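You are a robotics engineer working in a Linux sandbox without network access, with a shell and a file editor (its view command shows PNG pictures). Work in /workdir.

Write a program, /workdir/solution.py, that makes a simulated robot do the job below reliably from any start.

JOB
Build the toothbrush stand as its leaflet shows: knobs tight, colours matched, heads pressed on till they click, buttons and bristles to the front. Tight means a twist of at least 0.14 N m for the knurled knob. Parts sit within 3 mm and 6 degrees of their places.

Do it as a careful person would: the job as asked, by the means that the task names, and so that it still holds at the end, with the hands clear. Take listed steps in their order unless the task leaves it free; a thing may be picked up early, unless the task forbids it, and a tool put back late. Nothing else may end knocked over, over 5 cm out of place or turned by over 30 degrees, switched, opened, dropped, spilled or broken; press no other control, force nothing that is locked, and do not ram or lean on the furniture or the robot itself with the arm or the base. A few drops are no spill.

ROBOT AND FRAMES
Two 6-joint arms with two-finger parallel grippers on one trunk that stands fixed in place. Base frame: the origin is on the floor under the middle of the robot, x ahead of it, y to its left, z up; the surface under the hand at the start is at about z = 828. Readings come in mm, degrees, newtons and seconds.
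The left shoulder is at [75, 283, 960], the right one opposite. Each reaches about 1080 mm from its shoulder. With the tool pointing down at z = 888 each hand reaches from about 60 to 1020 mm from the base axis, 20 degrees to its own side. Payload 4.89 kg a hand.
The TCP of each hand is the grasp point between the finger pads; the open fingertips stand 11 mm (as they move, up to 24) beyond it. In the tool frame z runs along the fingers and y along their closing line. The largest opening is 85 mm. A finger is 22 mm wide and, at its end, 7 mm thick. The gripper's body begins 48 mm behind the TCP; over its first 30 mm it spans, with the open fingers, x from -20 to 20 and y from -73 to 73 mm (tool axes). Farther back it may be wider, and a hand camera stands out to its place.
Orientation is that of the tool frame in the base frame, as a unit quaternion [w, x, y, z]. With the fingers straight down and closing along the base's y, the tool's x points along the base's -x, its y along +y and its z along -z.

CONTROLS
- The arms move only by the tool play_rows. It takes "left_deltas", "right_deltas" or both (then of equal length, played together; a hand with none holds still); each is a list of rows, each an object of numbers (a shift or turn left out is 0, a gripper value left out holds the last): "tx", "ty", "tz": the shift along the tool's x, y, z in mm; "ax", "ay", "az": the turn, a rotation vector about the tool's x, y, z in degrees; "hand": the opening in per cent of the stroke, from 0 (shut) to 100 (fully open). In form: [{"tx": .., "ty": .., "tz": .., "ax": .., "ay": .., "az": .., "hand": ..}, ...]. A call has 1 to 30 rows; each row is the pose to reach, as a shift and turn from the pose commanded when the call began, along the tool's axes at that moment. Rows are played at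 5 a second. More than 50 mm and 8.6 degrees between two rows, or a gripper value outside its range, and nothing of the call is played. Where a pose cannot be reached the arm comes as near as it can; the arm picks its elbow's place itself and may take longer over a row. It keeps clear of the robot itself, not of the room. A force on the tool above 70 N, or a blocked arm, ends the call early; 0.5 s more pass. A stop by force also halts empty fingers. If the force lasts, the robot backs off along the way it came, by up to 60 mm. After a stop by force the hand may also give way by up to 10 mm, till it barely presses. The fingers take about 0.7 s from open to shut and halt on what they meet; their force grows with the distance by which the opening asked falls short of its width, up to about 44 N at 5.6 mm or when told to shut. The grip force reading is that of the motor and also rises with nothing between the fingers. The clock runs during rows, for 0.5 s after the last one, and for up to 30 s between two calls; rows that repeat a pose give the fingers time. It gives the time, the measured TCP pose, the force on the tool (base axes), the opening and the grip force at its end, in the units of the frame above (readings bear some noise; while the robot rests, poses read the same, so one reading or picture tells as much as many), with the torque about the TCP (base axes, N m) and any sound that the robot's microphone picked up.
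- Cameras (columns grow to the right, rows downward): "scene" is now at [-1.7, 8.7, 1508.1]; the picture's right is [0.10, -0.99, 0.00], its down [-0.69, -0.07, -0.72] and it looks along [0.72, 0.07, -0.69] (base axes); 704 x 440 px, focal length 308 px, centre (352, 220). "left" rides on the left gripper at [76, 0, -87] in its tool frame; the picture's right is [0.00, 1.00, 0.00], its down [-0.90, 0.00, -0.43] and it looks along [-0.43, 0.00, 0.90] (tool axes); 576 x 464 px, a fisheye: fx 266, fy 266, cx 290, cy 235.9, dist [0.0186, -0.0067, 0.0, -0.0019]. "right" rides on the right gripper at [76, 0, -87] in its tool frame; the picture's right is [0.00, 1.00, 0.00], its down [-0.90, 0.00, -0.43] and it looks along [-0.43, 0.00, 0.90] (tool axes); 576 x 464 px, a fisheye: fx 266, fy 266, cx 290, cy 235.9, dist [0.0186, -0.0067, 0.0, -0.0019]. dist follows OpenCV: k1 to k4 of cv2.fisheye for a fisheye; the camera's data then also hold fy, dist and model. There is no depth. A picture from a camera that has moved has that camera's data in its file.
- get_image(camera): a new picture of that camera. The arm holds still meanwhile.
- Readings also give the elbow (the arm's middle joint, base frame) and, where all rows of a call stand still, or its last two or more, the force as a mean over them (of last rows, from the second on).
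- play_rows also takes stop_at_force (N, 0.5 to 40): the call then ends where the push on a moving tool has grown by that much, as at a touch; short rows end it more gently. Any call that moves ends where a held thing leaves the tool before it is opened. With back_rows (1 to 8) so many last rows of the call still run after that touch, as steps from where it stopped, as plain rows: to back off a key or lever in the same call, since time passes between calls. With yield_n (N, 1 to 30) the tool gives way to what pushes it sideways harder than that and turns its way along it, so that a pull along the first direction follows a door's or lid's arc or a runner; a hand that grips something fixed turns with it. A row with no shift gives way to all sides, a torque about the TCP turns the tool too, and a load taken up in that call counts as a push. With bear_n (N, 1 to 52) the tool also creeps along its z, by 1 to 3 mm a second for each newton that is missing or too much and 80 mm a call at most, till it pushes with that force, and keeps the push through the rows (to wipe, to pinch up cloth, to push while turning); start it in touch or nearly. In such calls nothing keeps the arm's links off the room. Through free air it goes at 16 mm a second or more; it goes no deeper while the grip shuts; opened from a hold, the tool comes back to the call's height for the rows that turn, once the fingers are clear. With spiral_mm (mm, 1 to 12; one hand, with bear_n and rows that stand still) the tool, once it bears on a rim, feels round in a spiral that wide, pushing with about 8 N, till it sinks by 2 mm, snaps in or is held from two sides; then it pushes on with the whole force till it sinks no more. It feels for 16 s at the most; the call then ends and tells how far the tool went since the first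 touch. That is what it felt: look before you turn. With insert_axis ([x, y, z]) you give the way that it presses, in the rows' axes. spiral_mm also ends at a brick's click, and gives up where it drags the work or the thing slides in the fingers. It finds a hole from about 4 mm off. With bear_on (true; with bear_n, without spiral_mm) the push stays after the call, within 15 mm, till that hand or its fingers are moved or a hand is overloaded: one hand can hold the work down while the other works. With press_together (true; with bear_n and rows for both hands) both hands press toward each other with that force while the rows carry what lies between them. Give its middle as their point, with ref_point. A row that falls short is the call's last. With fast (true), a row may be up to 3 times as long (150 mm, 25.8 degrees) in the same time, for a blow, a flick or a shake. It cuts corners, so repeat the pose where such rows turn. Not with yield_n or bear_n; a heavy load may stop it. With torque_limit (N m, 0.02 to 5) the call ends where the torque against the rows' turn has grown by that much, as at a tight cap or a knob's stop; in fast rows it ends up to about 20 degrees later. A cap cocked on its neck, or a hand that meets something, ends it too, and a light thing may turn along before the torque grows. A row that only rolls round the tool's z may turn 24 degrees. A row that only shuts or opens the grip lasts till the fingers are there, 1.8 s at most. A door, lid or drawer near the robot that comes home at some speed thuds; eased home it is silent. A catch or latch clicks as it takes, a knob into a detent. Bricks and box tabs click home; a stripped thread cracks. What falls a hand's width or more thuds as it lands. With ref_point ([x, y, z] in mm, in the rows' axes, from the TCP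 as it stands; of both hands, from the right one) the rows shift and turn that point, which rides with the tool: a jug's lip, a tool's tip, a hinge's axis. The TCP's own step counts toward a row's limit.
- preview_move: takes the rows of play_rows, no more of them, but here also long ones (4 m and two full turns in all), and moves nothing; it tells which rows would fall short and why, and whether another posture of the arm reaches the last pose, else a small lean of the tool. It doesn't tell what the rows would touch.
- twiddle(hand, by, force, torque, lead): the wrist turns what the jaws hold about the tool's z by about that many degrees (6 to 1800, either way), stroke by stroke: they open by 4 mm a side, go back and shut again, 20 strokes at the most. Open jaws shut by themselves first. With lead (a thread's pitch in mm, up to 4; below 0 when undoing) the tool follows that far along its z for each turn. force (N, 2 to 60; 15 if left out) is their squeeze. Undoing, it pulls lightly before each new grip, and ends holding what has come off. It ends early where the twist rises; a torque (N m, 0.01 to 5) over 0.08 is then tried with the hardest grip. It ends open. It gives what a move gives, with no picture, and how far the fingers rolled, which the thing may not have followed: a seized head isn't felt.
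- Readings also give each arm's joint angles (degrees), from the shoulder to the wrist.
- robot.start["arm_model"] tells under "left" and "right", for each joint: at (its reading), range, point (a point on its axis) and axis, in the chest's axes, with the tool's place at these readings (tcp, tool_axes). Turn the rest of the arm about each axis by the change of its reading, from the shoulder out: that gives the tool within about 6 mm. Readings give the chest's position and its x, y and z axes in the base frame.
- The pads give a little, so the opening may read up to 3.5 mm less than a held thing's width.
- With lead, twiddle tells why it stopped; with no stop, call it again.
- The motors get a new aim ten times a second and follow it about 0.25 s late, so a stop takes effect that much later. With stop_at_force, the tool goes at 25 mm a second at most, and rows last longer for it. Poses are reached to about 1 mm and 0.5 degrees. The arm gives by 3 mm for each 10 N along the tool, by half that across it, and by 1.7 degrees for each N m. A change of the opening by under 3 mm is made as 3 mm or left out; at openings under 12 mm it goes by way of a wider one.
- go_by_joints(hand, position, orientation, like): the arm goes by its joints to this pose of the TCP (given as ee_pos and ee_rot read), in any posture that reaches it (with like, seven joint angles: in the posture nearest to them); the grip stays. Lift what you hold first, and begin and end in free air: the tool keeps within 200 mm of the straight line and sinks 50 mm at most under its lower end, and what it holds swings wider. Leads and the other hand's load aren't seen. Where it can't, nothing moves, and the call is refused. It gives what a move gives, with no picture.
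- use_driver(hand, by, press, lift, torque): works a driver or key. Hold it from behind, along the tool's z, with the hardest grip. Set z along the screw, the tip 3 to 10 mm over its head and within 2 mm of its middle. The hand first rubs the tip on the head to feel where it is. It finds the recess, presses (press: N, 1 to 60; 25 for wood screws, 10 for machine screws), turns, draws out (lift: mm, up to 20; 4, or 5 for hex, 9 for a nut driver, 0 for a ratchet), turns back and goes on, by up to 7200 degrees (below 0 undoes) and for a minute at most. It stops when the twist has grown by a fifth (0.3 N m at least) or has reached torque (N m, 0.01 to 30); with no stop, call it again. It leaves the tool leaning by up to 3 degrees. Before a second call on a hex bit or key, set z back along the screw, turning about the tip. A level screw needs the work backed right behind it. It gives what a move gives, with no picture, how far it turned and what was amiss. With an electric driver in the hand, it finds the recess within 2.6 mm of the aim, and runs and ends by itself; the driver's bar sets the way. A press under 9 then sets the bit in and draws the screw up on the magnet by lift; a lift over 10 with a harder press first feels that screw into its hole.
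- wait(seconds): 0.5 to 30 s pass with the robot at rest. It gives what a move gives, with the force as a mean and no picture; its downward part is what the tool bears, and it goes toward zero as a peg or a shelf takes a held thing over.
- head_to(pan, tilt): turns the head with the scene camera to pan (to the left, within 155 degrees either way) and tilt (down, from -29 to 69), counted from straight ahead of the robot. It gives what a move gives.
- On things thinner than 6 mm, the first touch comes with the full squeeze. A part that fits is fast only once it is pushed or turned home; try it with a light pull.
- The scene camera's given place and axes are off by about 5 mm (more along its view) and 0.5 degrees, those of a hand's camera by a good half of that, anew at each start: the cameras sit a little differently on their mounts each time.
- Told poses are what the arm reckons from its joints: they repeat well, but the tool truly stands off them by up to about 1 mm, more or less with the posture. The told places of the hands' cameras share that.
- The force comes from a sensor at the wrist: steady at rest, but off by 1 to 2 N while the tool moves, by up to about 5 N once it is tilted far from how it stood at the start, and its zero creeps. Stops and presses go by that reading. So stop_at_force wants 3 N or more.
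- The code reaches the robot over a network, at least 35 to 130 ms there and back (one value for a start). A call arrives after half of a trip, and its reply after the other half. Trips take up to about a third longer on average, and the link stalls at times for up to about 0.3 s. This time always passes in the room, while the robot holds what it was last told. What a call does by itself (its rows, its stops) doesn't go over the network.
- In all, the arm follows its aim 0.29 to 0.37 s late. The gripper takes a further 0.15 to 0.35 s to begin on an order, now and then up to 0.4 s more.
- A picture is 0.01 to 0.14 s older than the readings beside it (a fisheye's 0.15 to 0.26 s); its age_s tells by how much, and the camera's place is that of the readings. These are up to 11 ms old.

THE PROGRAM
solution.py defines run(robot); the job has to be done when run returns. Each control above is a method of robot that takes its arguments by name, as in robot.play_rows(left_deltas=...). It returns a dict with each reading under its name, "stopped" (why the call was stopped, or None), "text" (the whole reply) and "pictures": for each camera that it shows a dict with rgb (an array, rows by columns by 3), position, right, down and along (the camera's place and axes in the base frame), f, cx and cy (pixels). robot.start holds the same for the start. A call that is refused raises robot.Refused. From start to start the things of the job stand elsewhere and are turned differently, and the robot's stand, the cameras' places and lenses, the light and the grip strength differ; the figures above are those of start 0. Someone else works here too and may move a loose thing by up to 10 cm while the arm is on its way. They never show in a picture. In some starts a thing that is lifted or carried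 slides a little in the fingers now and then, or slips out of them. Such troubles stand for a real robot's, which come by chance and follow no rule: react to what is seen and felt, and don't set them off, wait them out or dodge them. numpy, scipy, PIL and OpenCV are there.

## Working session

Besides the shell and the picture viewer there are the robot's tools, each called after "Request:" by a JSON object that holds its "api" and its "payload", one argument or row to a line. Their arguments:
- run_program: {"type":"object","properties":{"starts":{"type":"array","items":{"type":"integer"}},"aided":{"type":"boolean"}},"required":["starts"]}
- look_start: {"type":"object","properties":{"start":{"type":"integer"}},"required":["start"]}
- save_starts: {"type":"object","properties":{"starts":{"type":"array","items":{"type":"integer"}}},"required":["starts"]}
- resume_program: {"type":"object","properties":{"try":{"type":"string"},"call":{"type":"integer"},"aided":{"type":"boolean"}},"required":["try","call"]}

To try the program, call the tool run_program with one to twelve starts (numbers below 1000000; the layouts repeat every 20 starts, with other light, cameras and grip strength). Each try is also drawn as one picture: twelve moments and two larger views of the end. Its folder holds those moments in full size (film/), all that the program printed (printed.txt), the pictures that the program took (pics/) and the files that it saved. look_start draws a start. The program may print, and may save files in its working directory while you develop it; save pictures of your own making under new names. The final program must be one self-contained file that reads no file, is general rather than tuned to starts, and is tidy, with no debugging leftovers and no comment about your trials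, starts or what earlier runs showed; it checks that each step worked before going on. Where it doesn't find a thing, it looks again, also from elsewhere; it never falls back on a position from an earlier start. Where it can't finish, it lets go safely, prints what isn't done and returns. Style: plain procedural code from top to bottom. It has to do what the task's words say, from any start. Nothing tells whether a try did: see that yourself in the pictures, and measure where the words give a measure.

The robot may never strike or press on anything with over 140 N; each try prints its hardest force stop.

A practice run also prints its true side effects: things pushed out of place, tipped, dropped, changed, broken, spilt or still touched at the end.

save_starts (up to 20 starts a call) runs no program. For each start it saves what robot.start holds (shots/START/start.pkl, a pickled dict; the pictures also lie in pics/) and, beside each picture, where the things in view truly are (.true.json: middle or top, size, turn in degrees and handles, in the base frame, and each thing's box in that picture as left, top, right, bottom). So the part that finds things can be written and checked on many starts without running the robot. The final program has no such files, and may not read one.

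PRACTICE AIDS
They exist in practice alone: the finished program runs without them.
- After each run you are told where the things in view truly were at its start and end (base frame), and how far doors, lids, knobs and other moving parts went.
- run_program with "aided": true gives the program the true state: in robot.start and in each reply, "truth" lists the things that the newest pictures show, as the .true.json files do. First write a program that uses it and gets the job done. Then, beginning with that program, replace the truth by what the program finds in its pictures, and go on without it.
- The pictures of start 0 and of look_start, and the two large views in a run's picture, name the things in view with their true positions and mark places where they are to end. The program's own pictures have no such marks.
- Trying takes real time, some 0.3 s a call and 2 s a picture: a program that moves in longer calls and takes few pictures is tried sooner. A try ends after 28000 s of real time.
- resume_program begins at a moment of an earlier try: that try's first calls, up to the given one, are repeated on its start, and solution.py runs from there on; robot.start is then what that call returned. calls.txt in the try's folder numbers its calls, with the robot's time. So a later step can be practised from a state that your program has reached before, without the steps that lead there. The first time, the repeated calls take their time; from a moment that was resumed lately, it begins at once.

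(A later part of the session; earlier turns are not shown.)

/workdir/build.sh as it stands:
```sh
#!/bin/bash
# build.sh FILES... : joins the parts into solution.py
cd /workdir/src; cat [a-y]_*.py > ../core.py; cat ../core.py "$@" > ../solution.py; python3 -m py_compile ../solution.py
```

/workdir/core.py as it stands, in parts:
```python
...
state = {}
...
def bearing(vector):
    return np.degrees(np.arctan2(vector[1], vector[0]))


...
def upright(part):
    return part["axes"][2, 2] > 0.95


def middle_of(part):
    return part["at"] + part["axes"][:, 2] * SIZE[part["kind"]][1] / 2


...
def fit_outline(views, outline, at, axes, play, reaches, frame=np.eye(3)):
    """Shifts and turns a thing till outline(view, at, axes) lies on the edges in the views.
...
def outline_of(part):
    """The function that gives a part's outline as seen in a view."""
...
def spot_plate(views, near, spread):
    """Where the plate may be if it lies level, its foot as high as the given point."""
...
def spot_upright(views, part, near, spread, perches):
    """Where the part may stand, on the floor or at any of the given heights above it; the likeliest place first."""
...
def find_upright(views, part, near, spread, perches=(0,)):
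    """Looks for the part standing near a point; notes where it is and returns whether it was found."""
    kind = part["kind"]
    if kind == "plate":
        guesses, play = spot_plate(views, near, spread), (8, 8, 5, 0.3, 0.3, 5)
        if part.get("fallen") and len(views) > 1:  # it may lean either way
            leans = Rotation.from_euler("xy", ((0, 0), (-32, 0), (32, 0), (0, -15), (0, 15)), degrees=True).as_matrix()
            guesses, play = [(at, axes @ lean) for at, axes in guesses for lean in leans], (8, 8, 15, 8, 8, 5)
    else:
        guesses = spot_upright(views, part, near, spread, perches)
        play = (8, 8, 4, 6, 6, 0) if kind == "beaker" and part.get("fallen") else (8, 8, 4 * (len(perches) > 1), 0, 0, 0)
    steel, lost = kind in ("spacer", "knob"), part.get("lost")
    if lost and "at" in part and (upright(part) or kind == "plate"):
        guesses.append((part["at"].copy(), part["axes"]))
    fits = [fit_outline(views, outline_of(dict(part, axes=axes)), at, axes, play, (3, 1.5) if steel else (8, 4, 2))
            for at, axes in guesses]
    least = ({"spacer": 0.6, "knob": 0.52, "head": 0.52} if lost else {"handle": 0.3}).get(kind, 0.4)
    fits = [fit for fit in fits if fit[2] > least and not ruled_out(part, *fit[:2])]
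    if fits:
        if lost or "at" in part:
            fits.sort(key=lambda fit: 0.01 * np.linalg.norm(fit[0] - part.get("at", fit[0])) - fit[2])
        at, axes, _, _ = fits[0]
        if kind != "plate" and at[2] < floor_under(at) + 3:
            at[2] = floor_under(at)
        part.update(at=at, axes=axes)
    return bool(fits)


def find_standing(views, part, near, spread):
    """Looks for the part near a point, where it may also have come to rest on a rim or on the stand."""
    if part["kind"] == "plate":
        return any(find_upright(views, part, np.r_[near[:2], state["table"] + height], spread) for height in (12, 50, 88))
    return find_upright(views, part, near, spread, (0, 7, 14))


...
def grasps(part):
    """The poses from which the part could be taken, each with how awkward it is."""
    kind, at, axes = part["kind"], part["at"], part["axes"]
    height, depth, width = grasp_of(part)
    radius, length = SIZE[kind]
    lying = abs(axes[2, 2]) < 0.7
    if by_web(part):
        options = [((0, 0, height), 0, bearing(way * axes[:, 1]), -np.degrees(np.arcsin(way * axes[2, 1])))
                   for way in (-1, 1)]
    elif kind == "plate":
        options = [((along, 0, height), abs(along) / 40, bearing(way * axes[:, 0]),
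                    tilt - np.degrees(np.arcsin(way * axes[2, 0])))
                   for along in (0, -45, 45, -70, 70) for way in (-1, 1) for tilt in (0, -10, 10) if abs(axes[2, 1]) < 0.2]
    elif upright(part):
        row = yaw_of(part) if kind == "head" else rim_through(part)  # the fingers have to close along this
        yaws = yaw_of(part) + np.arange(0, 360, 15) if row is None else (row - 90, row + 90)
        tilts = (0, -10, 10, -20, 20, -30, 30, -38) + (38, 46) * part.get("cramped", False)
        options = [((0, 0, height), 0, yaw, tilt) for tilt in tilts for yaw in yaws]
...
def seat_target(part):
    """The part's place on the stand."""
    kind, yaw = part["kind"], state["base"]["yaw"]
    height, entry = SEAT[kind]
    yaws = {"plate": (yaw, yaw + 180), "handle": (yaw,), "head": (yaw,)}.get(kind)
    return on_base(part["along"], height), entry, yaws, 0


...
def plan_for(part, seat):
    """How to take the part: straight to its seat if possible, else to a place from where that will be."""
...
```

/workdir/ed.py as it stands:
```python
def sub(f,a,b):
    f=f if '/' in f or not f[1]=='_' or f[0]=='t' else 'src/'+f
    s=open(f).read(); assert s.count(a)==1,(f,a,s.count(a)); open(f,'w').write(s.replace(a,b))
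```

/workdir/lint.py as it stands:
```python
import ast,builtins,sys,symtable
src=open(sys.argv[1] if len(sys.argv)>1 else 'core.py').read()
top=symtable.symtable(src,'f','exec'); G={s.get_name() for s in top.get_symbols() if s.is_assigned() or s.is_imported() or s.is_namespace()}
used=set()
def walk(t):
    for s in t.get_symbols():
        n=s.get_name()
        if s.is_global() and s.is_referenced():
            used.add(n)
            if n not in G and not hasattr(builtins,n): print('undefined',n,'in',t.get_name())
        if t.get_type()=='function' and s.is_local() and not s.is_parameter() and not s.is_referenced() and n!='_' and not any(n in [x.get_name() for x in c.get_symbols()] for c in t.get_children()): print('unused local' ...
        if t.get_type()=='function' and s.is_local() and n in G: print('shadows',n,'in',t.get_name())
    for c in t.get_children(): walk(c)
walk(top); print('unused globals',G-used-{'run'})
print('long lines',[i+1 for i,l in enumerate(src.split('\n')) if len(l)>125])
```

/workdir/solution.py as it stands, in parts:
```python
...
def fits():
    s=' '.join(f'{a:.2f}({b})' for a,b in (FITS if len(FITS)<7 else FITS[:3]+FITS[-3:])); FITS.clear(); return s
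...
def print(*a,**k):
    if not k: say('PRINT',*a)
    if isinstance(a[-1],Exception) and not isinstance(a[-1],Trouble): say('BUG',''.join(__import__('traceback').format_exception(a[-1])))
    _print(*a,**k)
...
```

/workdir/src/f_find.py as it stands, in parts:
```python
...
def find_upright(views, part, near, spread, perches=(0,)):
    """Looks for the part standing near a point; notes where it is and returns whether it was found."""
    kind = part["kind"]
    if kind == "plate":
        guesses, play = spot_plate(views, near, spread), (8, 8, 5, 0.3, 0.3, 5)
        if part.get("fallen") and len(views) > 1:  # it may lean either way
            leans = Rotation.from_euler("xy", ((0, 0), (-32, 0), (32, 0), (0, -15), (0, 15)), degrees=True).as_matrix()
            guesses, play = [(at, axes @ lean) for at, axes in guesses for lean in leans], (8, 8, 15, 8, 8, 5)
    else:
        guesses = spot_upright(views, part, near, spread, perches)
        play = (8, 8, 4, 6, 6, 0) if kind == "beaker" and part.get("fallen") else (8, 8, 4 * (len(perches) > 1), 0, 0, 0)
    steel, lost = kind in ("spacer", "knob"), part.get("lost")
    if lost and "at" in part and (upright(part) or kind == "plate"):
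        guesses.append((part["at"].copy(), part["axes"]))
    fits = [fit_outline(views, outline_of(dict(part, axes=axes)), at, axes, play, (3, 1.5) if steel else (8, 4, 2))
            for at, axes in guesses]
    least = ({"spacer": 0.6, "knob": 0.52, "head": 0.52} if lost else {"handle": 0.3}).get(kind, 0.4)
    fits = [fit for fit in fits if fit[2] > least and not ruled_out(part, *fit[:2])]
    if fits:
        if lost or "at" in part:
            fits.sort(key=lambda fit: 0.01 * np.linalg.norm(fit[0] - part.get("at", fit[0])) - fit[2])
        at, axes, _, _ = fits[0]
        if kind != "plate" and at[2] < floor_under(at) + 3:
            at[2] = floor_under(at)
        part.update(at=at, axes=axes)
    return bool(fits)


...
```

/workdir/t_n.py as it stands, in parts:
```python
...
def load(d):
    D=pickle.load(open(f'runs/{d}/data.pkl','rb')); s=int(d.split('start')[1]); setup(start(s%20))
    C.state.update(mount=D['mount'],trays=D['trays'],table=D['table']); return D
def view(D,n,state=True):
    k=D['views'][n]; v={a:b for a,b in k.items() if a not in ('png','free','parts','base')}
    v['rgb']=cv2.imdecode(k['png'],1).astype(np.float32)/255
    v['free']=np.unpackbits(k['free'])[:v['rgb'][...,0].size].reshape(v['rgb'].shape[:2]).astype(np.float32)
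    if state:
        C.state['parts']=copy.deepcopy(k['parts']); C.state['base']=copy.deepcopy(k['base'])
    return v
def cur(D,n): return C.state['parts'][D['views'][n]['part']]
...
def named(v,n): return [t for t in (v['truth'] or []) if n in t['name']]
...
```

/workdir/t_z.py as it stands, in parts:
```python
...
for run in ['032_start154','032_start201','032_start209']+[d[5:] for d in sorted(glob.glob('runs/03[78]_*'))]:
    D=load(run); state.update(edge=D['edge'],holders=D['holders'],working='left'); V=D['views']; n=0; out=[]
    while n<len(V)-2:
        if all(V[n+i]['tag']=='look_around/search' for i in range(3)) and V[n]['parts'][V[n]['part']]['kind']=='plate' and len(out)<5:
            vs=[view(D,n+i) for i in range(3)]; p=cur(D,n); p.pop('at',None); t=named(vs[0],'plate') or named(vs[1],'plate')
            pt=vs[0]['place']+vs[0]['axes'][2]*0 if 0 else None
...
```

```bash
cd /workdir && sed -i "s/edge=D\['edge'\],holders=D\['holders'\],working='left'); V=/edge=D.get('edge',505),holders=D.get('holders',[]),working='left'); V=/" t_z.py && python3 t_z.py
```

```text
032_start154 ['1mm 37/144 0.2s', '1mm 38/144 0.2s', 'no 0.7s', 'no 0.6s', 'no 0.6s']
032_start201 ['1mm 1/0 0.2s']
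032_start209 ['2mm 2/0 0.2s']
037_start1 ['1mm 1/0 0.2s', '1mm 0/0 0.1s', 'no 0.3s', 'no 0.3s', 'no 0.3s']
037_start10 ['2mm 0/0 0.2s', '1mm 0/0 0.1s', 'no 0.3s', 'no 0.3s', 'no 0.3s']
037_start11 ['1mm 7/5 0.2s']
037_start12 ['1mm 3/3 0.2s']
037_start14 ['2mm 4/4 0.2s']
037_start17 ['2mm 3/180 0.2s']
037_start2 ['1mm 37/35 0.2s', '1mm 1/0 0.2s']
037_start3 ['2mm 3/3 0.2s']
037_start5 ['2mm 1/0 0.2s', '2mm 0/0 0.1s', 'no 0.3s', 'no 0.3s', 'no 0.3s']
037_start6 ['0mm 51/50 0.2s', '1mm 51/50 0.2s', 'no 0.6s', '1mm 51/50 0.2s', '1mm 51/50 0.2s']
037_start7 ['1mm 18/17 0.4s', 'no 0.6s', '45mm 18/17 0.4s', '1mm 17/17 0.4s', 'no 0.6s']
037_start9 ['1mm 1/0 0.2s', '1mm 0/0 0.1s', 'no 0.3s', 'no 0.3s', 'no 0.3s']
038_start1 ['2mm 32/30 0.2s']
038_start10 ['2mm 7/6 0.2s']Traceback (most recent call last):
  File "/workdir/t_z.py", line 7, in <module>
    if all(V[n+i]['tag']=='look_around/search' for i in range(3)) and V[n]['parts'][V[n]['part']]['kind']=='plate' and len(out)<5:
                                                                      ~~~~~~~~~~~~~^^^^^^^^^^^^^^
TypeError: list indices must be integers or slices, not NoneType
```

```bash
cd /workdir && cat > t_y.py <<'EOF'
from ed import sub
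sub('f_find.py','''  # it may lean either way
''','''  # it may lean either way, and the guess be a hole off
''')
sub('f_find.py','''            guesses, play = [(at, axes @ lean) for at, axes in guesses for lean in leans], (8, 8, 15, 8, 8, 5)
''','''            guesses = [(at + axes @ lean @ (along, 0, 0), axes @ lean)
                       for at, axes in guesses for lean in leans for along in (0, -45, 45)]
            play = (8, 8, 15, 8, 8, 5)
''')
EOF
python3 t_y.py && ./build.sh dev.txt && sed -i "s/and V\[n\]\['parts'\]\[V\[n\]\['part'\]\]/and V[n]['part'] and V[n]['parts'][V[n]['part']]/; s/p.pop('at',None); t=/p.pop('at',None); p.pop('missed',None); t=/" t_z.py && python3 t_z.py
```

```text
032_start154 ['1mm 37/144 0.5s', '1mm 38/144 0.5s', '2mm 39/144 0.5s', '2mm 32/144 0.5s', 'no 1.5s']
032_start201 ['1mm 1/0 0.5s']
032_start209 ['2mm 2/0 0.5s']
037_start1 ['1mm 1/0 0.5s', '1mm 0/0 0.1s', '1mm 0/0 0.1s', '1mm 0/0 0.1s', '2mm 0/0 0.1s']
037_start10 ['2mm 0/0 0.5s', '1mm 0/0 0.1s', '2mm 0/0 0.1s', '1mm 0/0 0.1s', '2mm 0/0 0.1s']
037_start11 ['1mm 7/5 0.5s']
037_start12 ['1mm 3/3 0.5s']
037_start14 ['2mm 4/4 0.5s']
037_start17 ['2mm 3/180 0.5s']
037_start2 ['1mm 37/35 0.5s', '1mm 1/0 0.5s']
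037_start3 ['2mm 3/3 0.5s']
037_start5 ['2mm 1/0 0.5s', '2mm 0/0 0.1s', '1mm 0/0 0.1s', '2mm 0/0 0.1s', '1mm 0/0 0.1s']
037_start6 ['0mm 51/50 0.4s', '1mm 51/50 0.4s', 'no 1.3s', '1mm 51/50 0.4s', '1mm 51/50 0.4s']
037_start7 ['1mm 18/17 1.0s', '43mm 17/17 0.9s', '1mm 17/17 1.0s', '1mm 17/17 1.0s', 'no 1.4s']
037_start9 ['1mm 1/0 0.5s', '1mm 0/0 0.1s', '1mm 0/0 0.1s', '1mm 0/0 0.1s', '1mm 0/0 0.1s']
038_start1 ['2mm 32/30 0.5s']
038_start10 ['2mm 7/6 0.5s']
038_start4 ['2mm 1/0 0.5s']
038_start5 ['1mm 1/0 0.5s']
038_start6 ['1mm 6/8 0.5s']
038_start7 ['2mm 17/17 1.0s', '43mm 17/17 1.0s', '46mm 17/17 1.0s', '2mm 17/17 1.0s', 'no 1.4s']
038_start8 ['no 1.4s', '2mm 30/30 0.5s', 'no 1.4s', '2mm 30/30 0.5s', 'no 1.4s']
038_start9 ['2mm 19/20 0.5s']
522.9272911141419
[ 724.3   24.3  868.3 -182.3  -30.4] 5.3 [array([8.4, 3.6]), array([-150.2,    3.6])] [[[5.8, 14.1], [-0.9, 30.0]], [[-150.2, 14.1], [-150.2, 30.0]]]
   [658. -12. 839.] [162.    45.    11.25] [-8. 22. 19.  4.]
[724.3  24.3 868.3 177.7 -30.4] 5.2 [array([-119.4,    3.6]), array([-8.3,  3.6])] [[[-119.4, 14.1], [-119.4, 30.0]], [[-10.8, 14.1], [-17.3, 30.0]]]
   [658. -12. 839.] [162.    45.    11.25] [-8. 22. 19.  4.]
[724.3  24.3 868.3  -2.3  30.4] 2.0 [array([8.4, 3.6]), array([-8.3,  3.6])] [[[5.8, 14.1], [-0.9, 30.0]], [[-10.8, 14.1], [-17.3, 30.0]]]
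   [658. -12. 839.] [162.    45.    11.25] [  8. -22.  19.   4.]
```

```bash
cd /workdir && cat > t_y.py <<'EOF'
from ed import sub
s=open('src/f_find.py').read()
a=s.index('''    kind = part["kind"]
    if kind == "plate":
        guesses, play = spot_plate'''); b=s.index('    fits = [fit_outline(views, outline_of(dict(part, axes=axes)), at, axes, play, (3, 1.5) if steel')
s=s[:a]+'''    kind, lost, fallen = part["kind"], part.get("lost"), part.get("fallen")
    steel, plate = kind in ("spacer", "knob"), kind == "plate"
    guesses = spot_plate(views, near, spread) if plate else spot_upright(views, part, near, spread, perches)
    if lost and "at" in part and (upright(part) or plate):
        guesses.append((part["at"].copy(), part["axes"]))
    play = (8, 8, 5, 0.3, 0.3, 5) if plate else (8, 8, 4 * (len(perches) > 1), 0, 0, 0)
    if fallen and kind == "beaker":
        play = (8, 8, 4, 6, 6, 0)
    elif fallen and plate and len(views) > 1:  # it may lean either way, and a guess be off by a hole
        leans = Rotation.from_euler("xy", ((0, 0), (-32, 0), (32, 0), (0, -15), (0, 15)), degrees=True).as_matrix()
        guesses = [(at + axes @ lean @ (along, 0, 0), axes @ lean)
                   for at, axes in guesses for lean in leans for along in (0, -45, 45)]
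        play = (8, 8, 15, 8, 8, 5)
'''+s[b:]
open('src/f_find.py','w').write(s)
sub('f_find.py','''        if lost or "at" in part:
            fits.sort(key=lambda fit: 0.01 * np.linalg.norm(fit[0] - part.get("at", fit[0])) - fit[2])
        at, axes, _, _ = fits[0]
        if kind != "plate" and''','''        if lost or "at" in part:
            fits.sort(key=lambda fit: 0.01 * (not plate) * np.linalg.norm(fit[0] - part.get("at", fit[0])) - fit[2])
        at, axes, _, _ = fits[0]
        if not plate and''')
sub('h_plan.py','''        options = [((0, 0, height), 0, bearing(way * axes[:, 1]), -np.degrees(np.arcsin(way * axes[2, 1])))
                   for way in (-1, 1)]
''','''        options = [((0, 0, height), abs(tilt) / 4, bearing(way * axes[:, 1]), tilt - np.degrees(np.arcsin(way * axes[2, 1])))
                   for way in (-1, 1) for tilt in (0, -10, 10, -20, 20)]
''')
EOF
python3 t_y.py && ./build.sh dev.txt && cat > t_z.py <<'EOF'
from t_n import *
from core import *
import glob,time
for run in ['032_start154','032_start201','032_start209']+[d[5:] for d in sorted(glob.glob('runs/03[78]_*'))]:
    D=load(run); state.update(edge=D.get('edge',505),holders=D.get('holders',[]),working='left'); V=D['views']; n=0; out=[]
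    while n<len(V)-4:
        if all(V[n+i]['tag']=='look_around/examine' for i in range(5)) and V[n]['part'] and V[n]['parts'][V[n]['part']]['kind']=='plate' and len(out)<2:
            vs=[view(D,n+i) for i in range(5)]; p=cur(D,n); p.pop('missed',None); t=named(vs[0],'plate') or named(vs[1],'plate'); t=t[0]
            for off in (0,45):
                q=p; q0=dict(p); q['at']=p['at']+off*p['axes'][:,0]; t0=time.time(); ok=find_standing(vs,q,middle_of(q),25)
                out.append(f"{np.linalg.norm(middle_of(q)-t['centre']):.0f}mm {np.degrees(np.arccos(q['axes'][2,2])):.0f}/{t['tilt']}" if ok else 'no'); out[-1]+=f' {time.time()-t0:.1f}s'
                if off==0:
                    try: r=plan_for(q,seat_target(q)); out[-1]+=f" {r[0]} {r[1][3:].round()} web={q['cramped']} seat={r[2][1]}"
                    except Trouble as e: out[-1]+=' NOWAY'
                p.update(q0)
            n+=5
        else: n+=1
    print(run,out)
EOF
python3 t_z.py
```

```text
032_start154 ['1mm 36/144 1.5s left [-11. -36.] web=True seat=19.5', '1mm 36/144 1.4s']
032_start201 ['1mm 0/0 1.4s left [94. -0.] web=False seat=19.5', '1mm 0/0 1.4s']
032_start209 ['2mm 0/0 1.4s left [89.  0.] web=False seat=19.5', '2mm 0/0 1.6s']
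037_start1 ['1mm 0/0 1.6s left [-5. -0.] web=True seat=19.5', '1mm 0/0 1.5s']
037_start10 ['1mm 0/0 1.5s left [0. 0.] web=True seat=19.5', '1mm 0/0 1.6s']
037_start11 ['0mm 5/5 1.6s left [-80.   5.] web=False seat=19.5', '1mm 5/5 1.6s']
037_start12 ['1mm 3/3 1.5s left [ 6. -1.] web=True seat=19.5', '1mm 3/3 1.5s']
037_start14 ['2mm 4/4 1.5s left [84. -4.] web=False seat=19.5', '2mm 4/4 1.5s']
037_start17 ['0mm 0/180 1.6s left [-52.   0.] web=False seat=19.5', '0mm 0/180 1.6s']
037_start2 ['1mm 35/35 1.6s left [  1. -35.] web=True seat=19.5', '1mm 35/35 1.6s']
037_start3 ['1mm 3/3 1.6s left [-8.  0.] web=True seat=19.5', '1mm 3/3 1.6s']
037_start5 ['1mm 0/0 1.7s left [-10.   0.] web=True seat=19.5', '2mm 0/0 1.6s']
037_start6 ['0mm 50/50 1.7s left [-23. -50.] web=True seat=19.5', '0mm 50/50 1.7s']
037_start7 ['1mm 17/17 1.6s left [80. -7.] web=False seat=19.5', '1mm 17/17 1.6s']
037_start9 ['1mm 1/0 1.6s left [1. 1.] web=True seat=19.5', '1mm 1/0 1.5s']
038_start1 ['1mm 30/30 1.5s left [ -8. -30.] web=True seat=19.5', '1mm 30/30 1.5s']
038_start10 ['1mm 7/6 1.6s left [-88.   4.] web=False seat=19.5', '1mm 6/6 1.4s']
038_start4 ['2mm 0/0 1.6s right [-3.  0.] web=True seat=19.5', '2mm 0/0 1.5s']
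038_start5 ['1mm 0/0 1.5s left [-10.  -0.] web=True seat=19.5', '1mm 0/0 1.5s']
038_start6 ['0mm 8/8 1.6s left [68.  1.] web=False seat=19.5', '0mm 8/8 1.4s']
038_start7 []
038_start8 ['2mm 30/30 1.4s left [-2. 20.] web=True seat=19.5', '2mm 30/30 1.5s']
038_start9 ['1mm 20/20 1.5s left [-13. -19.] web=True seat=19.5', '1mm 20/20 1.5s']
```

```bash
cd /workdir && for s in 3 8; do python3 t_mock.py $s 0.1 2>&1 | tail -1; grep -c BUG /tmp/mock/out.txt; done; rm -f out.txt; python3 -W ignore mkdrop3.py '7:plate1@0.75' '8:plate1@0.7' '0:plate1@0.6' '13:plate1@0.5' '15:plate1@0.8' '16:plate1@0.4' '18:plate1@0.85' '19:plate1@0.65'
```

```text
Not done: blue head
0
The stand is built.
0
```

Request:
{"api": "run_program", "payload": {
  "starts": [7,8,0,13,15,16,18,19],
  "aided": true
}}

```text
start 7: the program ran to its end; ended at 271 s after 132 calls; force stops 0; side effects: none; picture: runs/039_start7/film.png
truly, at the start (base frame, mm): toothbrush stand base middle [654.0, 28.0, 876.0], turned -95.0 degrees; spacer tube middle [655.0, 314.0, 859.0], turned 103.0 degrees; spacer tube middle [612.0, 459.0, 859.0], turned 119.0 degrees; bamboo rack plate middle [728.0, 347.0, 850.0], turned -93.0 degrees; rinsing beaker middle [600.0, 257.0, 874.0], turned 23.0 degrees; blue brush handle middle [726.0, -324.0, 907.0], turned -89.0 degrees; pink brush handle middle [724.0, -200.0, 907.0], turned -89.0 degrees; green brush handle middle [727.0, -386.0, 907.0], turned -89.0 degrees; orange brush handle middle [725.0, -262.0, 907.0], turned -89.0 degrees; knurled knob middle [619.0, 391.0, 841.0], turned -164.0 degrees; knurled knob middle [669.0, 399.0, 841.0], turned 5.0 degrees; blue brush head middle [628.0, -263.0, 866.0], turned -89.0 degrees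; pink brush head middle [630.0, -387.0, 866.0], turned -89.0 degrees; green brush head middle [627.0, -201.0, 866.0], turned -89.0 degrees; orange brush head middle [629.0, -325.0, 866.0], turned -89.0 degrees; stand parts tray middle [663.0, 350.0, 837.0], turned -93.0 degrees
truly, at the end (base frame, mm): toothbrush stand base middle [654.0, 28.0, 876.0], turned -95.0 degrees; spacer tube middle [666.0, 169.0, 877.0], turned 105.0 degrees; spacer tube middle [649.0, -41.0, 877.0], turned 162.0 degrees; bamboo rack plate middle [658.0, 64.0, 909.0], turned -95.0 degrees; rinsing beaker middle [600.0, 257.0, 874.0], turned 22.0 degrees; blue brush handle middle [726.0, -324.0, 907.0], turned -89.0 degrees; pink brush handle middle [724.0, -200.0, 907.0], turned -89.0 degrees; green brush handle middle [727.0, -386.0, 907.0], turned -89.0 degrees; orange brush handle middle [725.0, -262.0, 907.0], turned -89.0 degrees; knurled knob middle [619.0, 391.0, 841.0], turned -164.0 degrees; knurled knob middle [669.0, 399.0, 841.0], turned 5.0 degrees; blue brush head middle [628.0, -263.0, 866.0], turned -89.0 degrees; pink brush head middle [630.0, -387.0, 866.0], turned -89.0 degrees; green brush head middle [627.0, -201.0, 866.0], turned -89.0 degrees; orange brush head middle [629.0, -325.0, 866.0], turned -89.0 degrees; stand parts tray middle [663.0, 350.0, 837.0], turned -93.0 degrees
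Mishap: dev drop
Not done: knob, knob, blue handle, pink handle, green handle, orange handle, blue head, pink head, green head, orange head, beaker

start 8: the program ran to its end; ended at 255 s after 134 calls; force stops 0; side effects: none; picture: runs/039_start8/film.png
truly, at the start (base frame, mm): toothbrush stand base middle [658.0, -12.0, 876.0], turned -87.0 degrees; spacer tube middle [593.0, 428.0, 859.0], turned 13.0 degrees; spacer tube middle [586.0, 298.0, 859.0], turned 62.0 degrees; bamboo rack plate middle [730.0, 320.0, 850.0], turned -85.0 degrees; rinsing beaker middle [633.0, 233.0, 874.0], turned -14.0 degrees; blue brush handle middle [702.0, -382.0, 907.0], turned -96.0 degrees; pink brush handle middle [716.0, -259.0, 907.0], turned -96.0 degrees; green brush handle middle [696.0, -444.0, 907.0], turned -96.0 degrees; orange brush handle middle [709.0, -321.0, 907.0], turned -96.0 degrees; knurled knob middle [608.0, 340.0, 841.0], turned -85.0 degrees; knurled knob middle [663.0, 345.0, 841.0], turned -85.0 degrees; blue brush head middle [612.0, -310.0, 866.0], turned -96.0 degrees; pink brush head middle [599.0, -433.0, 866.0], turned -96.0 degrees; green brush head middle [619.0, -248.0, 866.0], turned -96.0 degrees; orange brush head middle [606.0, -372.0, 866.0], turned -96.0 degrees; toothbrush tray middle [656.0, -346.0, 841.0], turned -96.0 degrees
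truly, at the end (base frame, mm): toothbrush stand base middle [658.0, -12.0, 876.0], turned -87.0 degrees; spacer tube middle [652.0, 131.0, 877.0], turned 59.0 degrees; spacer tube middle [662.0, -81.0, 877.0], turned 64.0 degrees; bamboo rack plate middle [657.0, 24.0, 909.0], turned -87.0 degrees; rinsing beaker middle [645.0, 287.0, 874.0], turned -15.0 degrees; blue brush handle middle [702.0, -382.0, 907.0], turned -96.0 degrees; pink brush handle middle [716.0, -259.0, 907.0], turned -96.0 degrees; green brush handle middle [696.0, -444.0, 907.0], turned -96.0 degrees; orange brush handle middle [709.0, -321.0, 907.0], turned -96.0 degrees; knurled knob middle [608.0, 340.0, 841.0], turned -85.0 degrees; knurled knob middle [663.0, 345.0, 841.0], turned -85.0 degrees; blue brush head middle [612.0, -310.0, 866.0], turned -96.0 degrees; pink brush head middle [599.0, -433.0, 866.0], turned -96.0 degrees; green brush head middle [619.0, -248.0, 866.0], turned -96.0 degrees; orange brush head middle [606.0, -372.0, 866.0], turned -96.0 degrees; toothbrush tray middle [656.0, -346.0, 841.0], turned -96.0 degrees
Mishap: dev drop
Not done: knob, knob, blue handle, pink handle, green handle, orange handle, blue head, pink head, green head, orange head, beaker

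start 0: the program ran to its end; ended at 263 s after 140 calls; force stops 0; side effects: none; picture: runs/039_start0/film.png
truly, at the start (base frame, mm): toothbrush stand base middle [659.0, 78.0, 876.0], turned -86.0 degrees; spacer tube middle [650.0, 508.0, 859.0], turned -160.0 degrees; spacer tube middle [627.0, 396.0, 859.0], turned 177.0 degrees; bamboo rack plate middle [743.0, 390.0, 850.0], turned -94.0 degrees; rinsing beaker middle [632.0, 307.0, 874.0], turned 148.0 degrees; blue brush handle middle [699.0, -291.0, 907.0], turned -88.0 degrees; pink brush handle middle [694.0, -168.0, 907.0], turned -88.0 degrees; green brush handle middle [702.0, -353.0, 907.0], turned -88.0 degrees; orange brush handle middle [696.0, -229.0, 907.0], turned -88.0 degrees; knurled knob middle [625.0, 428.0, 841.0], turned -94.0 degrees; knurled knob middle [680.0, 424.0, 841.0], turned -94.0 degrees; blue brush head middle [599.0, -234.0, 866.0], turned -88.0 degrees; pink brush head middle [605.0, -357.0, 866.0], turned -88.0 degrees; green brush head middle [597.0, -172.0, 866.0], turned -88.0 degrees; orange brush head middle [602.0, -296.0, 866.0], turned -88.0 degrees; stand parts tray middle [678.0, 394.0, 837.0], turned -94.0 degrees
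truly, at the end (base frame, mm): toothbrush stand base middle [659.0, 78.0, 876.0], turned -86.0 degrees; spacer tube middle [649.0, 220.0, 877.0], turned -176.0 degrees; spacer tube middle [664.0, 8.0, 877.0], turned 177.0 degrees; bamboo rack plate middle [656.0, 114.0, 909.0], turned -86.0 degrees; rinsing beaker middle [632.0, 307.0, 874.0], turned 148.0 degrees; blue brush handle middle [699.0, -291.0, 907.0], turned -88.0 degrees; pink brush handle middle [694.0, -168.0, 907.0], turned -88.0 degrees; green brush handle middle [702.0, -353.0, 907.0], turned -88.0 degrees; orange brush handle middle [696.0, -229.0, 907.0], turned -88.0 degrees; knurled knob middle [625.0, 428.0, 841.0], turned -94.0 degrees; knurled knob middle [680.0, 424.0, 841.0], turned -94.0 degrees; blue brush head middle [599.0, -234.0, 866.0], turned -88.0 degrees; pink brush head middle [605.0, -357.0, 866.0], turned -88.0 degrees; green brush head middle [597.0, -172.0, 866.0], turned -88.0 degrees; orange brush head middle [602.0, -296.0, 866.0], turned -88.0 degrees; stand parts tray middle [678.0, 394.0, 837.0], turned -94.0 degrees
Mishap: dev drop
Not done: knob, knob, blue handle, pink handle, green handle, orange handle, blue head, pink head, green head, orange head, beaker

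start 13: the program ran to its end; ended at 433 s after 257 calls; force stops 0; side effects: none; picture: runs/039_start13/film.png
truly, at the start (base frame, mm): toothbrush stand base middle [738.0, 121.0, 876.0], turned -86.0 degrees; spacer tube middle [647.0, 439.0, 859.0], turned 85.0 degrees; spacer tube middle [632.0, 546.0, 860.0], turned 157.0 degrees; bamboo rack plate middle [795.0, 460.0, 850.0], turned -90.0 degrees; rinsing beaker middle [690.0, 365.0, 874.0], turned -132.0 degrees; blue brush handle middle [748.0, -241.0, 907.0], turned -94.0 degrees; pink brush handle middle [756.0, -117.0, 907.0], turned -94.0 degrees; green brush handle middle [745.0, -303.0, 907.0], turned -94.0 degrees; orange brush handle middle [752.0, -179.0, 907.0], turned -94.0 degrees; knurled knob middle [675.0, 490.0, 841.0], turned -90.0 degrees; knurled knob middle [730.0, 490.0, 841.0], turned -90.0 degrees; blue brush head middle [656.0, -173.0, 866.0], turned -94.0 degrees; pink brush head middle [648.0, -297.0, 866.0], turned -94.0 degrees; green brush head middle [659.0, -111.0, 866.0], turned -94.0 degrees; orange brush head middle [652.0, -235.0, 866.0], turned -94.0 degrees; toothbrush tray middle [700.0, -207.0, 841.0], turned -94.0 degrees
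truly, at the end (base frame, mm): toothbrush stand base middle [738.0, 121.0, 876.0], turned -86.0 degrees; spacer tube middle [728.0, 263.0, 877.0], turned 76.0 degrees; spacer tube middle [744.0, 51.0, 877.0], turned 161.0 degrees; bamboo rack plate middle [736.0, 157.0, 909.0], turned -86.0 degrees; rinsing beaker middle [691.0, 370.0, 874.0], turned -129.0 degrees; blue brush handle middle [748.0, -241.0, 907.0], turned -94.0 degrees; pink brush handle middle [756.0, -117.0, 907.0], turned -94.0 degrees; green brush handle middle [745.0, -303.0, 907.0], turned -94.0 degrees; orange brush handle middle [752.0, -179.0, 907.0], turned -94.0 degrees; knurled knob middle [671.0, 494.0, 841.0], turned -88.0 degrees; knurled knob middle [726.0, 496.0, 841.0], turned -88.0 degrees; blue brush head middle [656.0, -173.0, 866.0], turned -94.0 degrees; pink brush head middle [648.0, -297.0, 866.0], turned -94.0 degrees; green brush head middle [659.0, -111.0, 866.0], turned -94.0 degrees; orange brush head middle [652.0, -235.0, 866.0], turned -94.0 degrees
Mishap: dev drop
Not done: knob, knob, blue handle, pink handle, green handle, orange handle, blue head, pink head, green head, orange head, beaker

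start 15: the program ran to its end; ended at 242 s after 129 calls; force stops 0; side effects: none; picture: runs/039_start15/film.png
truly, at the start (base frame, mm): toothbrush stand base middle [679.0, 28.0, 876.0], turned -87.0 degrees; spacer tube middle [569.0, 345.0, 859.0], turned 95.0 degrees; spacer tube middle [586.0, 459.0, 859.0], turned 166.0 degrees; bamboo rack plate middle [717.0, 344.0, 850.0], turned -94.0 degrees; rinsing beaker middle [646.0, 277.0, 874.0], turned -94.0 degrees; blue brush handle middle [714.0, -321.0, 907.0], turned -90.0 degrees; pink brush handle middle [714.0, -197.0, 907.0], turned -90.0 degrees; green brush handle middle [714.0, -383.0, 907.0], turned -90.0 degrees; orange brush handle middle [714.0, -259.0, 907.0], turned -90.0 degrees; knurled knob middle [599.0, 383.0, 841.0], turned -94.0 degrees; knurled knob middle [654.0, 379.0, 841.0], turned -94.0 degrees; blue brush head middle [617.0, -259.0, 866.0], turned -90.0 degrees; pink brush head middle [617.0, -383.0, 866.0], turned -90.0 degrees; green brush head middle [617.0, -197.0, 866.0], turned -90.0 degrees; orange brush head middle [617.0, -321.0, 866.0], turned -90.0 degrees; toothbrush tray middle [664.0, -290.0, 841.0], turned -90.0 degrees
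truly, at the end (base frame, mm): toothbrush stand base middle [679.0, 28.0, 876.0], turned -87.0 degrees; spacer tube middle [684.0, -42.0, 877.0], turned 92.0 degrees; spacer tube middle [671.0, 169.0, 877.0], turned 167.0 degrees; bamboo rack plate middle [677.0, 63.0, 909.0], turned -86.0 degrees; rinsing beaker middle [646.0, 277.0, 874.0], turned -94.0 degrees; blue brush handle middle [714.0, -321.0, 907.0], turned -90.0 degrees; pink brush handle middle [714.0, -197.0, 907.0], turned -90.0 degrees; green brush handle middle [714.0, -383.0, 907.0], turned -90.0 degrees; orange brush handle middle [714.0, -259.0, 907.0], turned -90.0 degrees; knurled knob middle [599.0, 383.0, 841.0], turned -94.0 degrees; knurled knob middle [654.0, 379.0, 841.0], turned -94.0 degrees; blue brush head middle [617.0, -259.0, 866.0], turned -90.0 degrees; pink brush head middle [617.0, -383.0, 866.0], turned -90.0 degrees; green brush head middle [617.0, -197.0, 866.0], turned -90.0 degrees; orange brush head middle [617.0, -321.0, 866.0], turned -90.0 degrees; stand parts tray middle [652.0, 349.0, 837.0], turned -94.0 degrees
Mishap: dev drop
Not done: knob, knob, blue handle, pink handle, green handle, orange handle, blue head, pink head, green head, orange head, beaker

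start 16: the program ran to its end; ended at 241 s after 126 calls; force stops 0; side effects: none; picture: runs/039_start16/film.png
truly, at the start (base frame, mm): toothbrush stand base middle [741.0, 22.0, 876.0], turned -87.0 degrees; spacer tube middle [691.0, 348.0, 859.0], turned -90.0 degrees; spacer tube middle [658.0, 464.0, 859.0], turned 14.0 degrees; bamboo rack plate middle [744.0, 352.0, 850.0], turned -92.0 degrees; rinsing beaker middle [647.0, 291.0, 874.0], turned -92.0 degrees; blue brush handle middle [714.0, -321.0, 907.0], turned -90.0 degrees; pink brush handle middle [714.0, -197.0, 907.0], turned -90.0 degrees; green brush handle middle [714.0, -383.0, 907.0], turned -90.0 degrees; orange brush handle middle [714.0, -259.0, 907.0], turned -90.0 degrees; knurled knob middle [625.0, 386.0, 841.0], turned -92.0 degrees; knurled knob middle [680.0, 384.0, 841.0], turned -92.0 degrees; blue brush head middle [617.0, -259.0, 866.0], turned -90.0 degrees; pink brush head middle [617.0, -383.0, 866.0], turned -90.0 degrees; green brush head middle [617.0, -197.0, 866.0], turned -90.0 degrees; orange brush head middle [617.0, -321.0, 866.0], turned -90.0 degrees; toothbrush tray middle [664.0, -290.0, 841.0], turned -90.0 degrees
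truly, at the end (base frame, mm): toothbrush stand base middle [741.0, 22.0, 876.0], turned -87.0 degrees; spacer tube middle [744.0, -48.0, 877.0], turned -88.0 degrees; spacer tube middle [733.0, 164.0, 877.0], turned 13.0 degrees; bamboo rack plate middle [739.0, 59.0, 909.0], turned -87.0 degrees; rinsing beaker middle [647.0, 291.0, 874.0], turned -92.0 degrees; blue brush handle middle [714.0, -321.0, 907.0], turned -90.0 degrees; pink brush handle middle [714.0, -197.0, 907.0], turned -90.0 degrees; green brush handle middle [714.0, -383.0, 907.0], turned -90.0 degrees; orange brush handle middle [714.0, -259.0, 907.0], turned -90.0 degrees; knurled knob middle [625.0, 386.0, 841.0], turned -92.0 degrees; knurled knob middle [680.0, 384.0, 841.0], turned -92.0 degrees; blue brush head middle [617.0, -259.0, 866.0], turned -90.0 degrees; pink brush head middle [617.0, -383.0, 866.0], turned -90.0 degrees; green brush head middle [617.0, -197.0, 866.0], turned -90.0 degrees; orange brush head middle [617.0, -321.0, 866.0], turned -90.0 degrees; stand parts tray middle [679.0, 354.0, 837.0], turned -92.0 degrees
Mishap: dev drop
Not done: knob, knob, blue handle, pink handle, green handle, orange handle, blue head, pink head, green head, orange head, beaker

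start 18: the program ran to its end; ended at 248 s after 125 calls; force stops 0; side effects: none; picture: runs/039_start18/film.png
truly, at the start (base frame, mm): toothbrush stand base middle [729.0, -23.0, 876.0], turned 100.0 degrees; spacer tube middle [639.0, 404.0, 859.0], turned -44.0 degrees; spacer tube middle [681.0, 366.0, 859.0], turned 43.0 degrees; bamboo rack plate middle [730.0, 296.0, 850.0], turned -95.0 degrees; rinsing beaker middle [617.0, 245.0, 874.0], turned -50.0 degrees; blue brush handle middle [710.0, -376.0, 907.0], turned -93.0 degrees; pink brush handle middle [717.0, -252.0, 907.0], turned -93.0 degrees; green brush handle middle [706.0, -438.0, 907.0], turned -93.0 degrees; orange brush handle middle [713.0, -314.0, 907.0], turned -93.0 degrees; knurled knob middle [613.0, 336.0, 841.0], turned -95.0 degrees; knurled knob middle [668.0, 332.0, 841.0], turned -95.0 degrees; blue brush head middle [616.0, -308.0, 866.0], turned -93.0 degrees; pink brush head middle [609.0, -432.0, 866.0], turned -93.0 degrees; green brush head middle [620.0, -246.0, 866.0], turned -93.0 degrees; orange brush head middle [613.0, -370.0, 866.0], turned -93.0 degrees; stand parts tray middle [665.0, 302.0, 837.0], turned -95.0 degrees
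truly, at the end (base frame, mm): toothbrush stand base middle [729.0, -23.0, 876.0], turned 100.0 degrees; spacer tube middle [754.0, -163.0, 877.0], turned -75.0 degrees; spacer tube middle [716.0, 46.0, 877.0], turned 44.0 degrees; bamboo rack plate middle [736.0, -58.0, 909.0], turned -79.0 degrees; rinsing beaker middle [617.0, 245.0, 874.0], turned -50.0 degrees; blue brush handle middle [710.0, -376.0, 907.0], turned -93.0 degrees; pink brush handle middle [717.0, -252.0, 907.0], turned -93.0 degrees; green brush handle middle [706.0, -438.0, 907.0], turned -93.0 degrees; orange brush handle middle [713.0, -314.0, 907.0], turned -93.0 degrees; knurled knob middle [613.0, 336.0, 841.0], turned -95.0 degrees; knurled knob middle [668.0, 332.0, 841.0], turned -95.0 degrees; blue brush head middle [616.0, -308.0, 866.0], turned -93.0 degrees; pink brush head middle [609.0, -432.0, 866.0], turned -93.0 degrees; green brush head middle [620.0, -246.0, 866.0], turned -93.0 degrees; orange brush head middle [613.0, -370.0, 866.0], turned -93.0 degrees; toothbrush tray middle [662.0, -342.0, 841.0], turned -93.0 degrees
Mishap: dev drop
Not done: knob, knob, blue handle, pink handle, green handle, orange handle, blue head, pink head, green head, orange head, beaker

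start 19: the program ran to its end; ended at 238 s after 128 calls; force stops 0; side effects: none; picture: runs/039_start19/film.png
truly, at the start (base frame, mm): toothbrush stand base middle [756.0, 86.0, 876.0], turned -89.0 degrees; spacer tube middle [653.0, 287.0, 859.0], turned -26.0 degrees; spacer tube middle [646.0, 400.0, 859.0], turned 180.0 degrees; bamboo rack plate middle [784.0, 415.0, 850.0], turned -86.0 degrees; rinsing beaker middle [714.0, 376.0, 874.0], turned 91.0 degrees; blue brush handle middle [761.0, -280.0, 907.0], turned -93.0 degrees; pink brush handle middle [768.0, -156.0, 907.0], turned -93.0 degrees; green brush handle middle [758.0, -342.0, 907.0], turned -93.0 degrees; orange brush handle middle [765.0, -218.0, 907.0], turned -93.0 degrees; knurled knob middle [662.0, 436.0, 841.0], turned -86.0 degrees; knurled knob middle [717.0, 440.0, 841.0], turned -86.0 degrees; blue brush head middle [668.0, -213.0, 866.0], turned -93.0 degrees; pink brush head middle [661.0, -337.0, 866.0], turned -93.0 degrees; green brush head middle [671.0, -151.0, 866.0], turned -93.0 degrees; orange brush head middle [664.0, -275.0, 866.0], turned -93.0 degrees; toothbrush tray middle [713.0, -246.0, 841.0], turned -93.0 degrees
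truly, at the end (base frame, mm): toothbrush stand base middle [756.0, 86.0, 876.0], turned -89.0 degrees; spacer tube middle [753.0, 227.0, 877.0], turned -27.0 degrees; spacer tube middle [758.0, 15.0, 877.0], turned 179.0 degrees; bamboo rack plate middle [756.0, 121.0, 909.0], turned -89.0 degrees; rinsing beaker middle [714.0, 376.0, 874.0], turned 91.0 degrees; blue brush handle middle [761.0, -280.0, 907.0], turned -93.0 degrees; pink brush handle middle [768.0, -156.0, 907.0], turned -93.0 degrees; green brush handle middle [758.0, -342.0, 907.0], turned -93.0 degrees; orange brush handle middle [765.0, -218.0, 907.0], turned -93.0 degrees; knurled knob middle [662.0, 436.0, 841.0], turned -86.0 degrees; knurled knob middle [717.0, 440.0, 841.0], turned -86.0 degrees; blue brush head middle [668.0, -213.0, 866.0], turned -93.0 degrees; pink brush head middle [661.0, -337.0, 866.0], turned -93.0 degrees; green brush head middle [671.0, -151.0, 866.0], turned -93.0 degrees; orange brush head middle [664.0, -275.0, 866.0], turned -93.0 degrees
truly, parts that move: top centre bench drawer slides from 0 (shut) to 380 (open) mm: 0 at the start, 0 to 0 on the way, 0 at the end
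Mishap: dev drop
Not done: knob, knob, blue handle, pink handle, green handle, orange handle, blue head, pink head, green head, orange head, beaker
```

```bash
cd /workdir; grep -h "beaker\|INSTALL\|plan\|Mishap" runs/039_start8/out.txt | sed -n '2,22p' | cut -c1-170; grep -l BUG runs/03[6-9]*/out.txt; for d in runs/039*; do echo $d $(grep -c "find beaker False" $d/out.txt) $(grep -A1 "find beaker False" $d/out.txt | grep -c "find beaker True"); done
```

```text
  80.1 INSTALL spacer -106.0 cpu 6
  80.1  plan ('left', [592.0, 428.0, 879.0, -75.0, 0.0], -30, [651.0, 130.0, 850.0], 0)
  84.8  find beaker False [632.1, 232.4, 831.8] err [-0.9, -0.6, 0.3] yaw -76.0 lean 0.0/0  v24
  93.7  find beaker True [632.1, 232.5, 831.8] err [-0.9, -0.5, 0.3] yaw -76.0 lean 0.0/0 0.92(167) v26
  93.7  plan ('left', [592.0, 428.0, 879.0, -75.0, 0.0], -30, [651.0, 130.0, 850.0], 0)
  99.0  find beaker False [632.1, 232.5, 831.8] err [-0.9, -0.5, 0.3] yaw -76.0 lean 0.0/0  v27
 121.9 INSTALL spacer 106.0 cpu 8
 121.9  plan ('left', [585.0, 298.0, 879.0, -15.0, 0.0], -15, [661.0, -81.0, 850.0], 0)
 124.7  find beaker True [645.0, 285.8, 831.8] err [-0.0, -1.2, 0.3] yaw -75.0 lean 0.0/0 0.82(56) v30
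 124.7  plan ('left', [585.0, 298.0, 879.0, -15.0, 0.0], -15, [661.0, -81.0, 850.0], 0)
 126.1  find beaker True [645.0, 285.6, 831.8] err [-0.0, -1.4, 0.3] yaw -75.0 lean 0.0/0 0.83(58) v31
 149.4 INSTALL plate 0.0 cpu 10
 149.4  plan ('left', [726.0, 365.0, 869.0, -85.0, 0.0], -87, [656.0, 24.0, 905.0], 0)
 155.3  find beaker False [645.0, 285.6, 831.8] err [-0.0, -1.4, 0.3] yaw -75.0 lean 0.0/0  v34
 164.5  find beaker True [644.2, 286.6, 831.8] err [-0.8, -0.4, 0.3] yaw -75.0 lean 0.0/0 0.88(161) v36
 164.5  plan ('left', [726.0, 365.0, 869.0, -85.0, -0.0], -87, [656.0, 24.0, 905.0], 0)
 171.8  find beaker False [644.2, 286.6, 831.8] err [-0.8, -0.4, 0.3] yaw -75.0 lean 0.0/0  v37
 187.5 PRINT Mishap: dev drop
 224.8  plan ('left', [621.0, 19.0, 874.0, -87.0, 0.0], -87, [656.0, 24.0, 905.0], 0)
 255.4 PRINT Not done: knob, knob, blue handle, pink handle, green handle, orange handle, blue head, pink head, green head, orange head, beaker
runs/039_start0 6 3
runs/039_start13 4 2
runs/039_start15 2 1
runs/039_start16 2 1
runs/039_start18 2 1
runs/039_start19 2 1
runs/039_start7 2 1
runs/039_start8 4 2
```

```bash
cd /workdir && cp -r src old/src15 && ./build.sh dev.txt && python3 t_rand.py 0 30 2>&1 | tail -8 | cut -c1-200; python3 lint.py 2>&1 | grep -v "unused local\|shadows" | head; rm -f out.txt
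```

```text
22 room 165 [[44, -62], [-4, -41], [-107, 2]] minx -74 [] []
23 room 141 [[74, -59], [-88, -68], [-120, -45]] minx -74 ['cramped spacer [-80.  20.]'] []
24 room 143 [[58, -29], [-119, -2], [-117, -55]] minx -54 [] []
25 room 153 [[30, -53], [-95, -92], [-101, -31]] minx -97 [] [(15, 45), (0, 60), (0, 60)]
26 room 185 [[78, -13], [-107, -21], [-107, -69]] minx -76 [] [(0, 58)]
27 room 141 [[51, -60], [-97, -70], [-50, -72]] minx -84 [] []
28 room 165 [[90, -16], [-98, -86], [51, -32]] minx -134 [] []
29 room 185 [[64, -33], [-111, -78], [-11, 18]] minx -105 [] []
unused globals set()
long lines []
```

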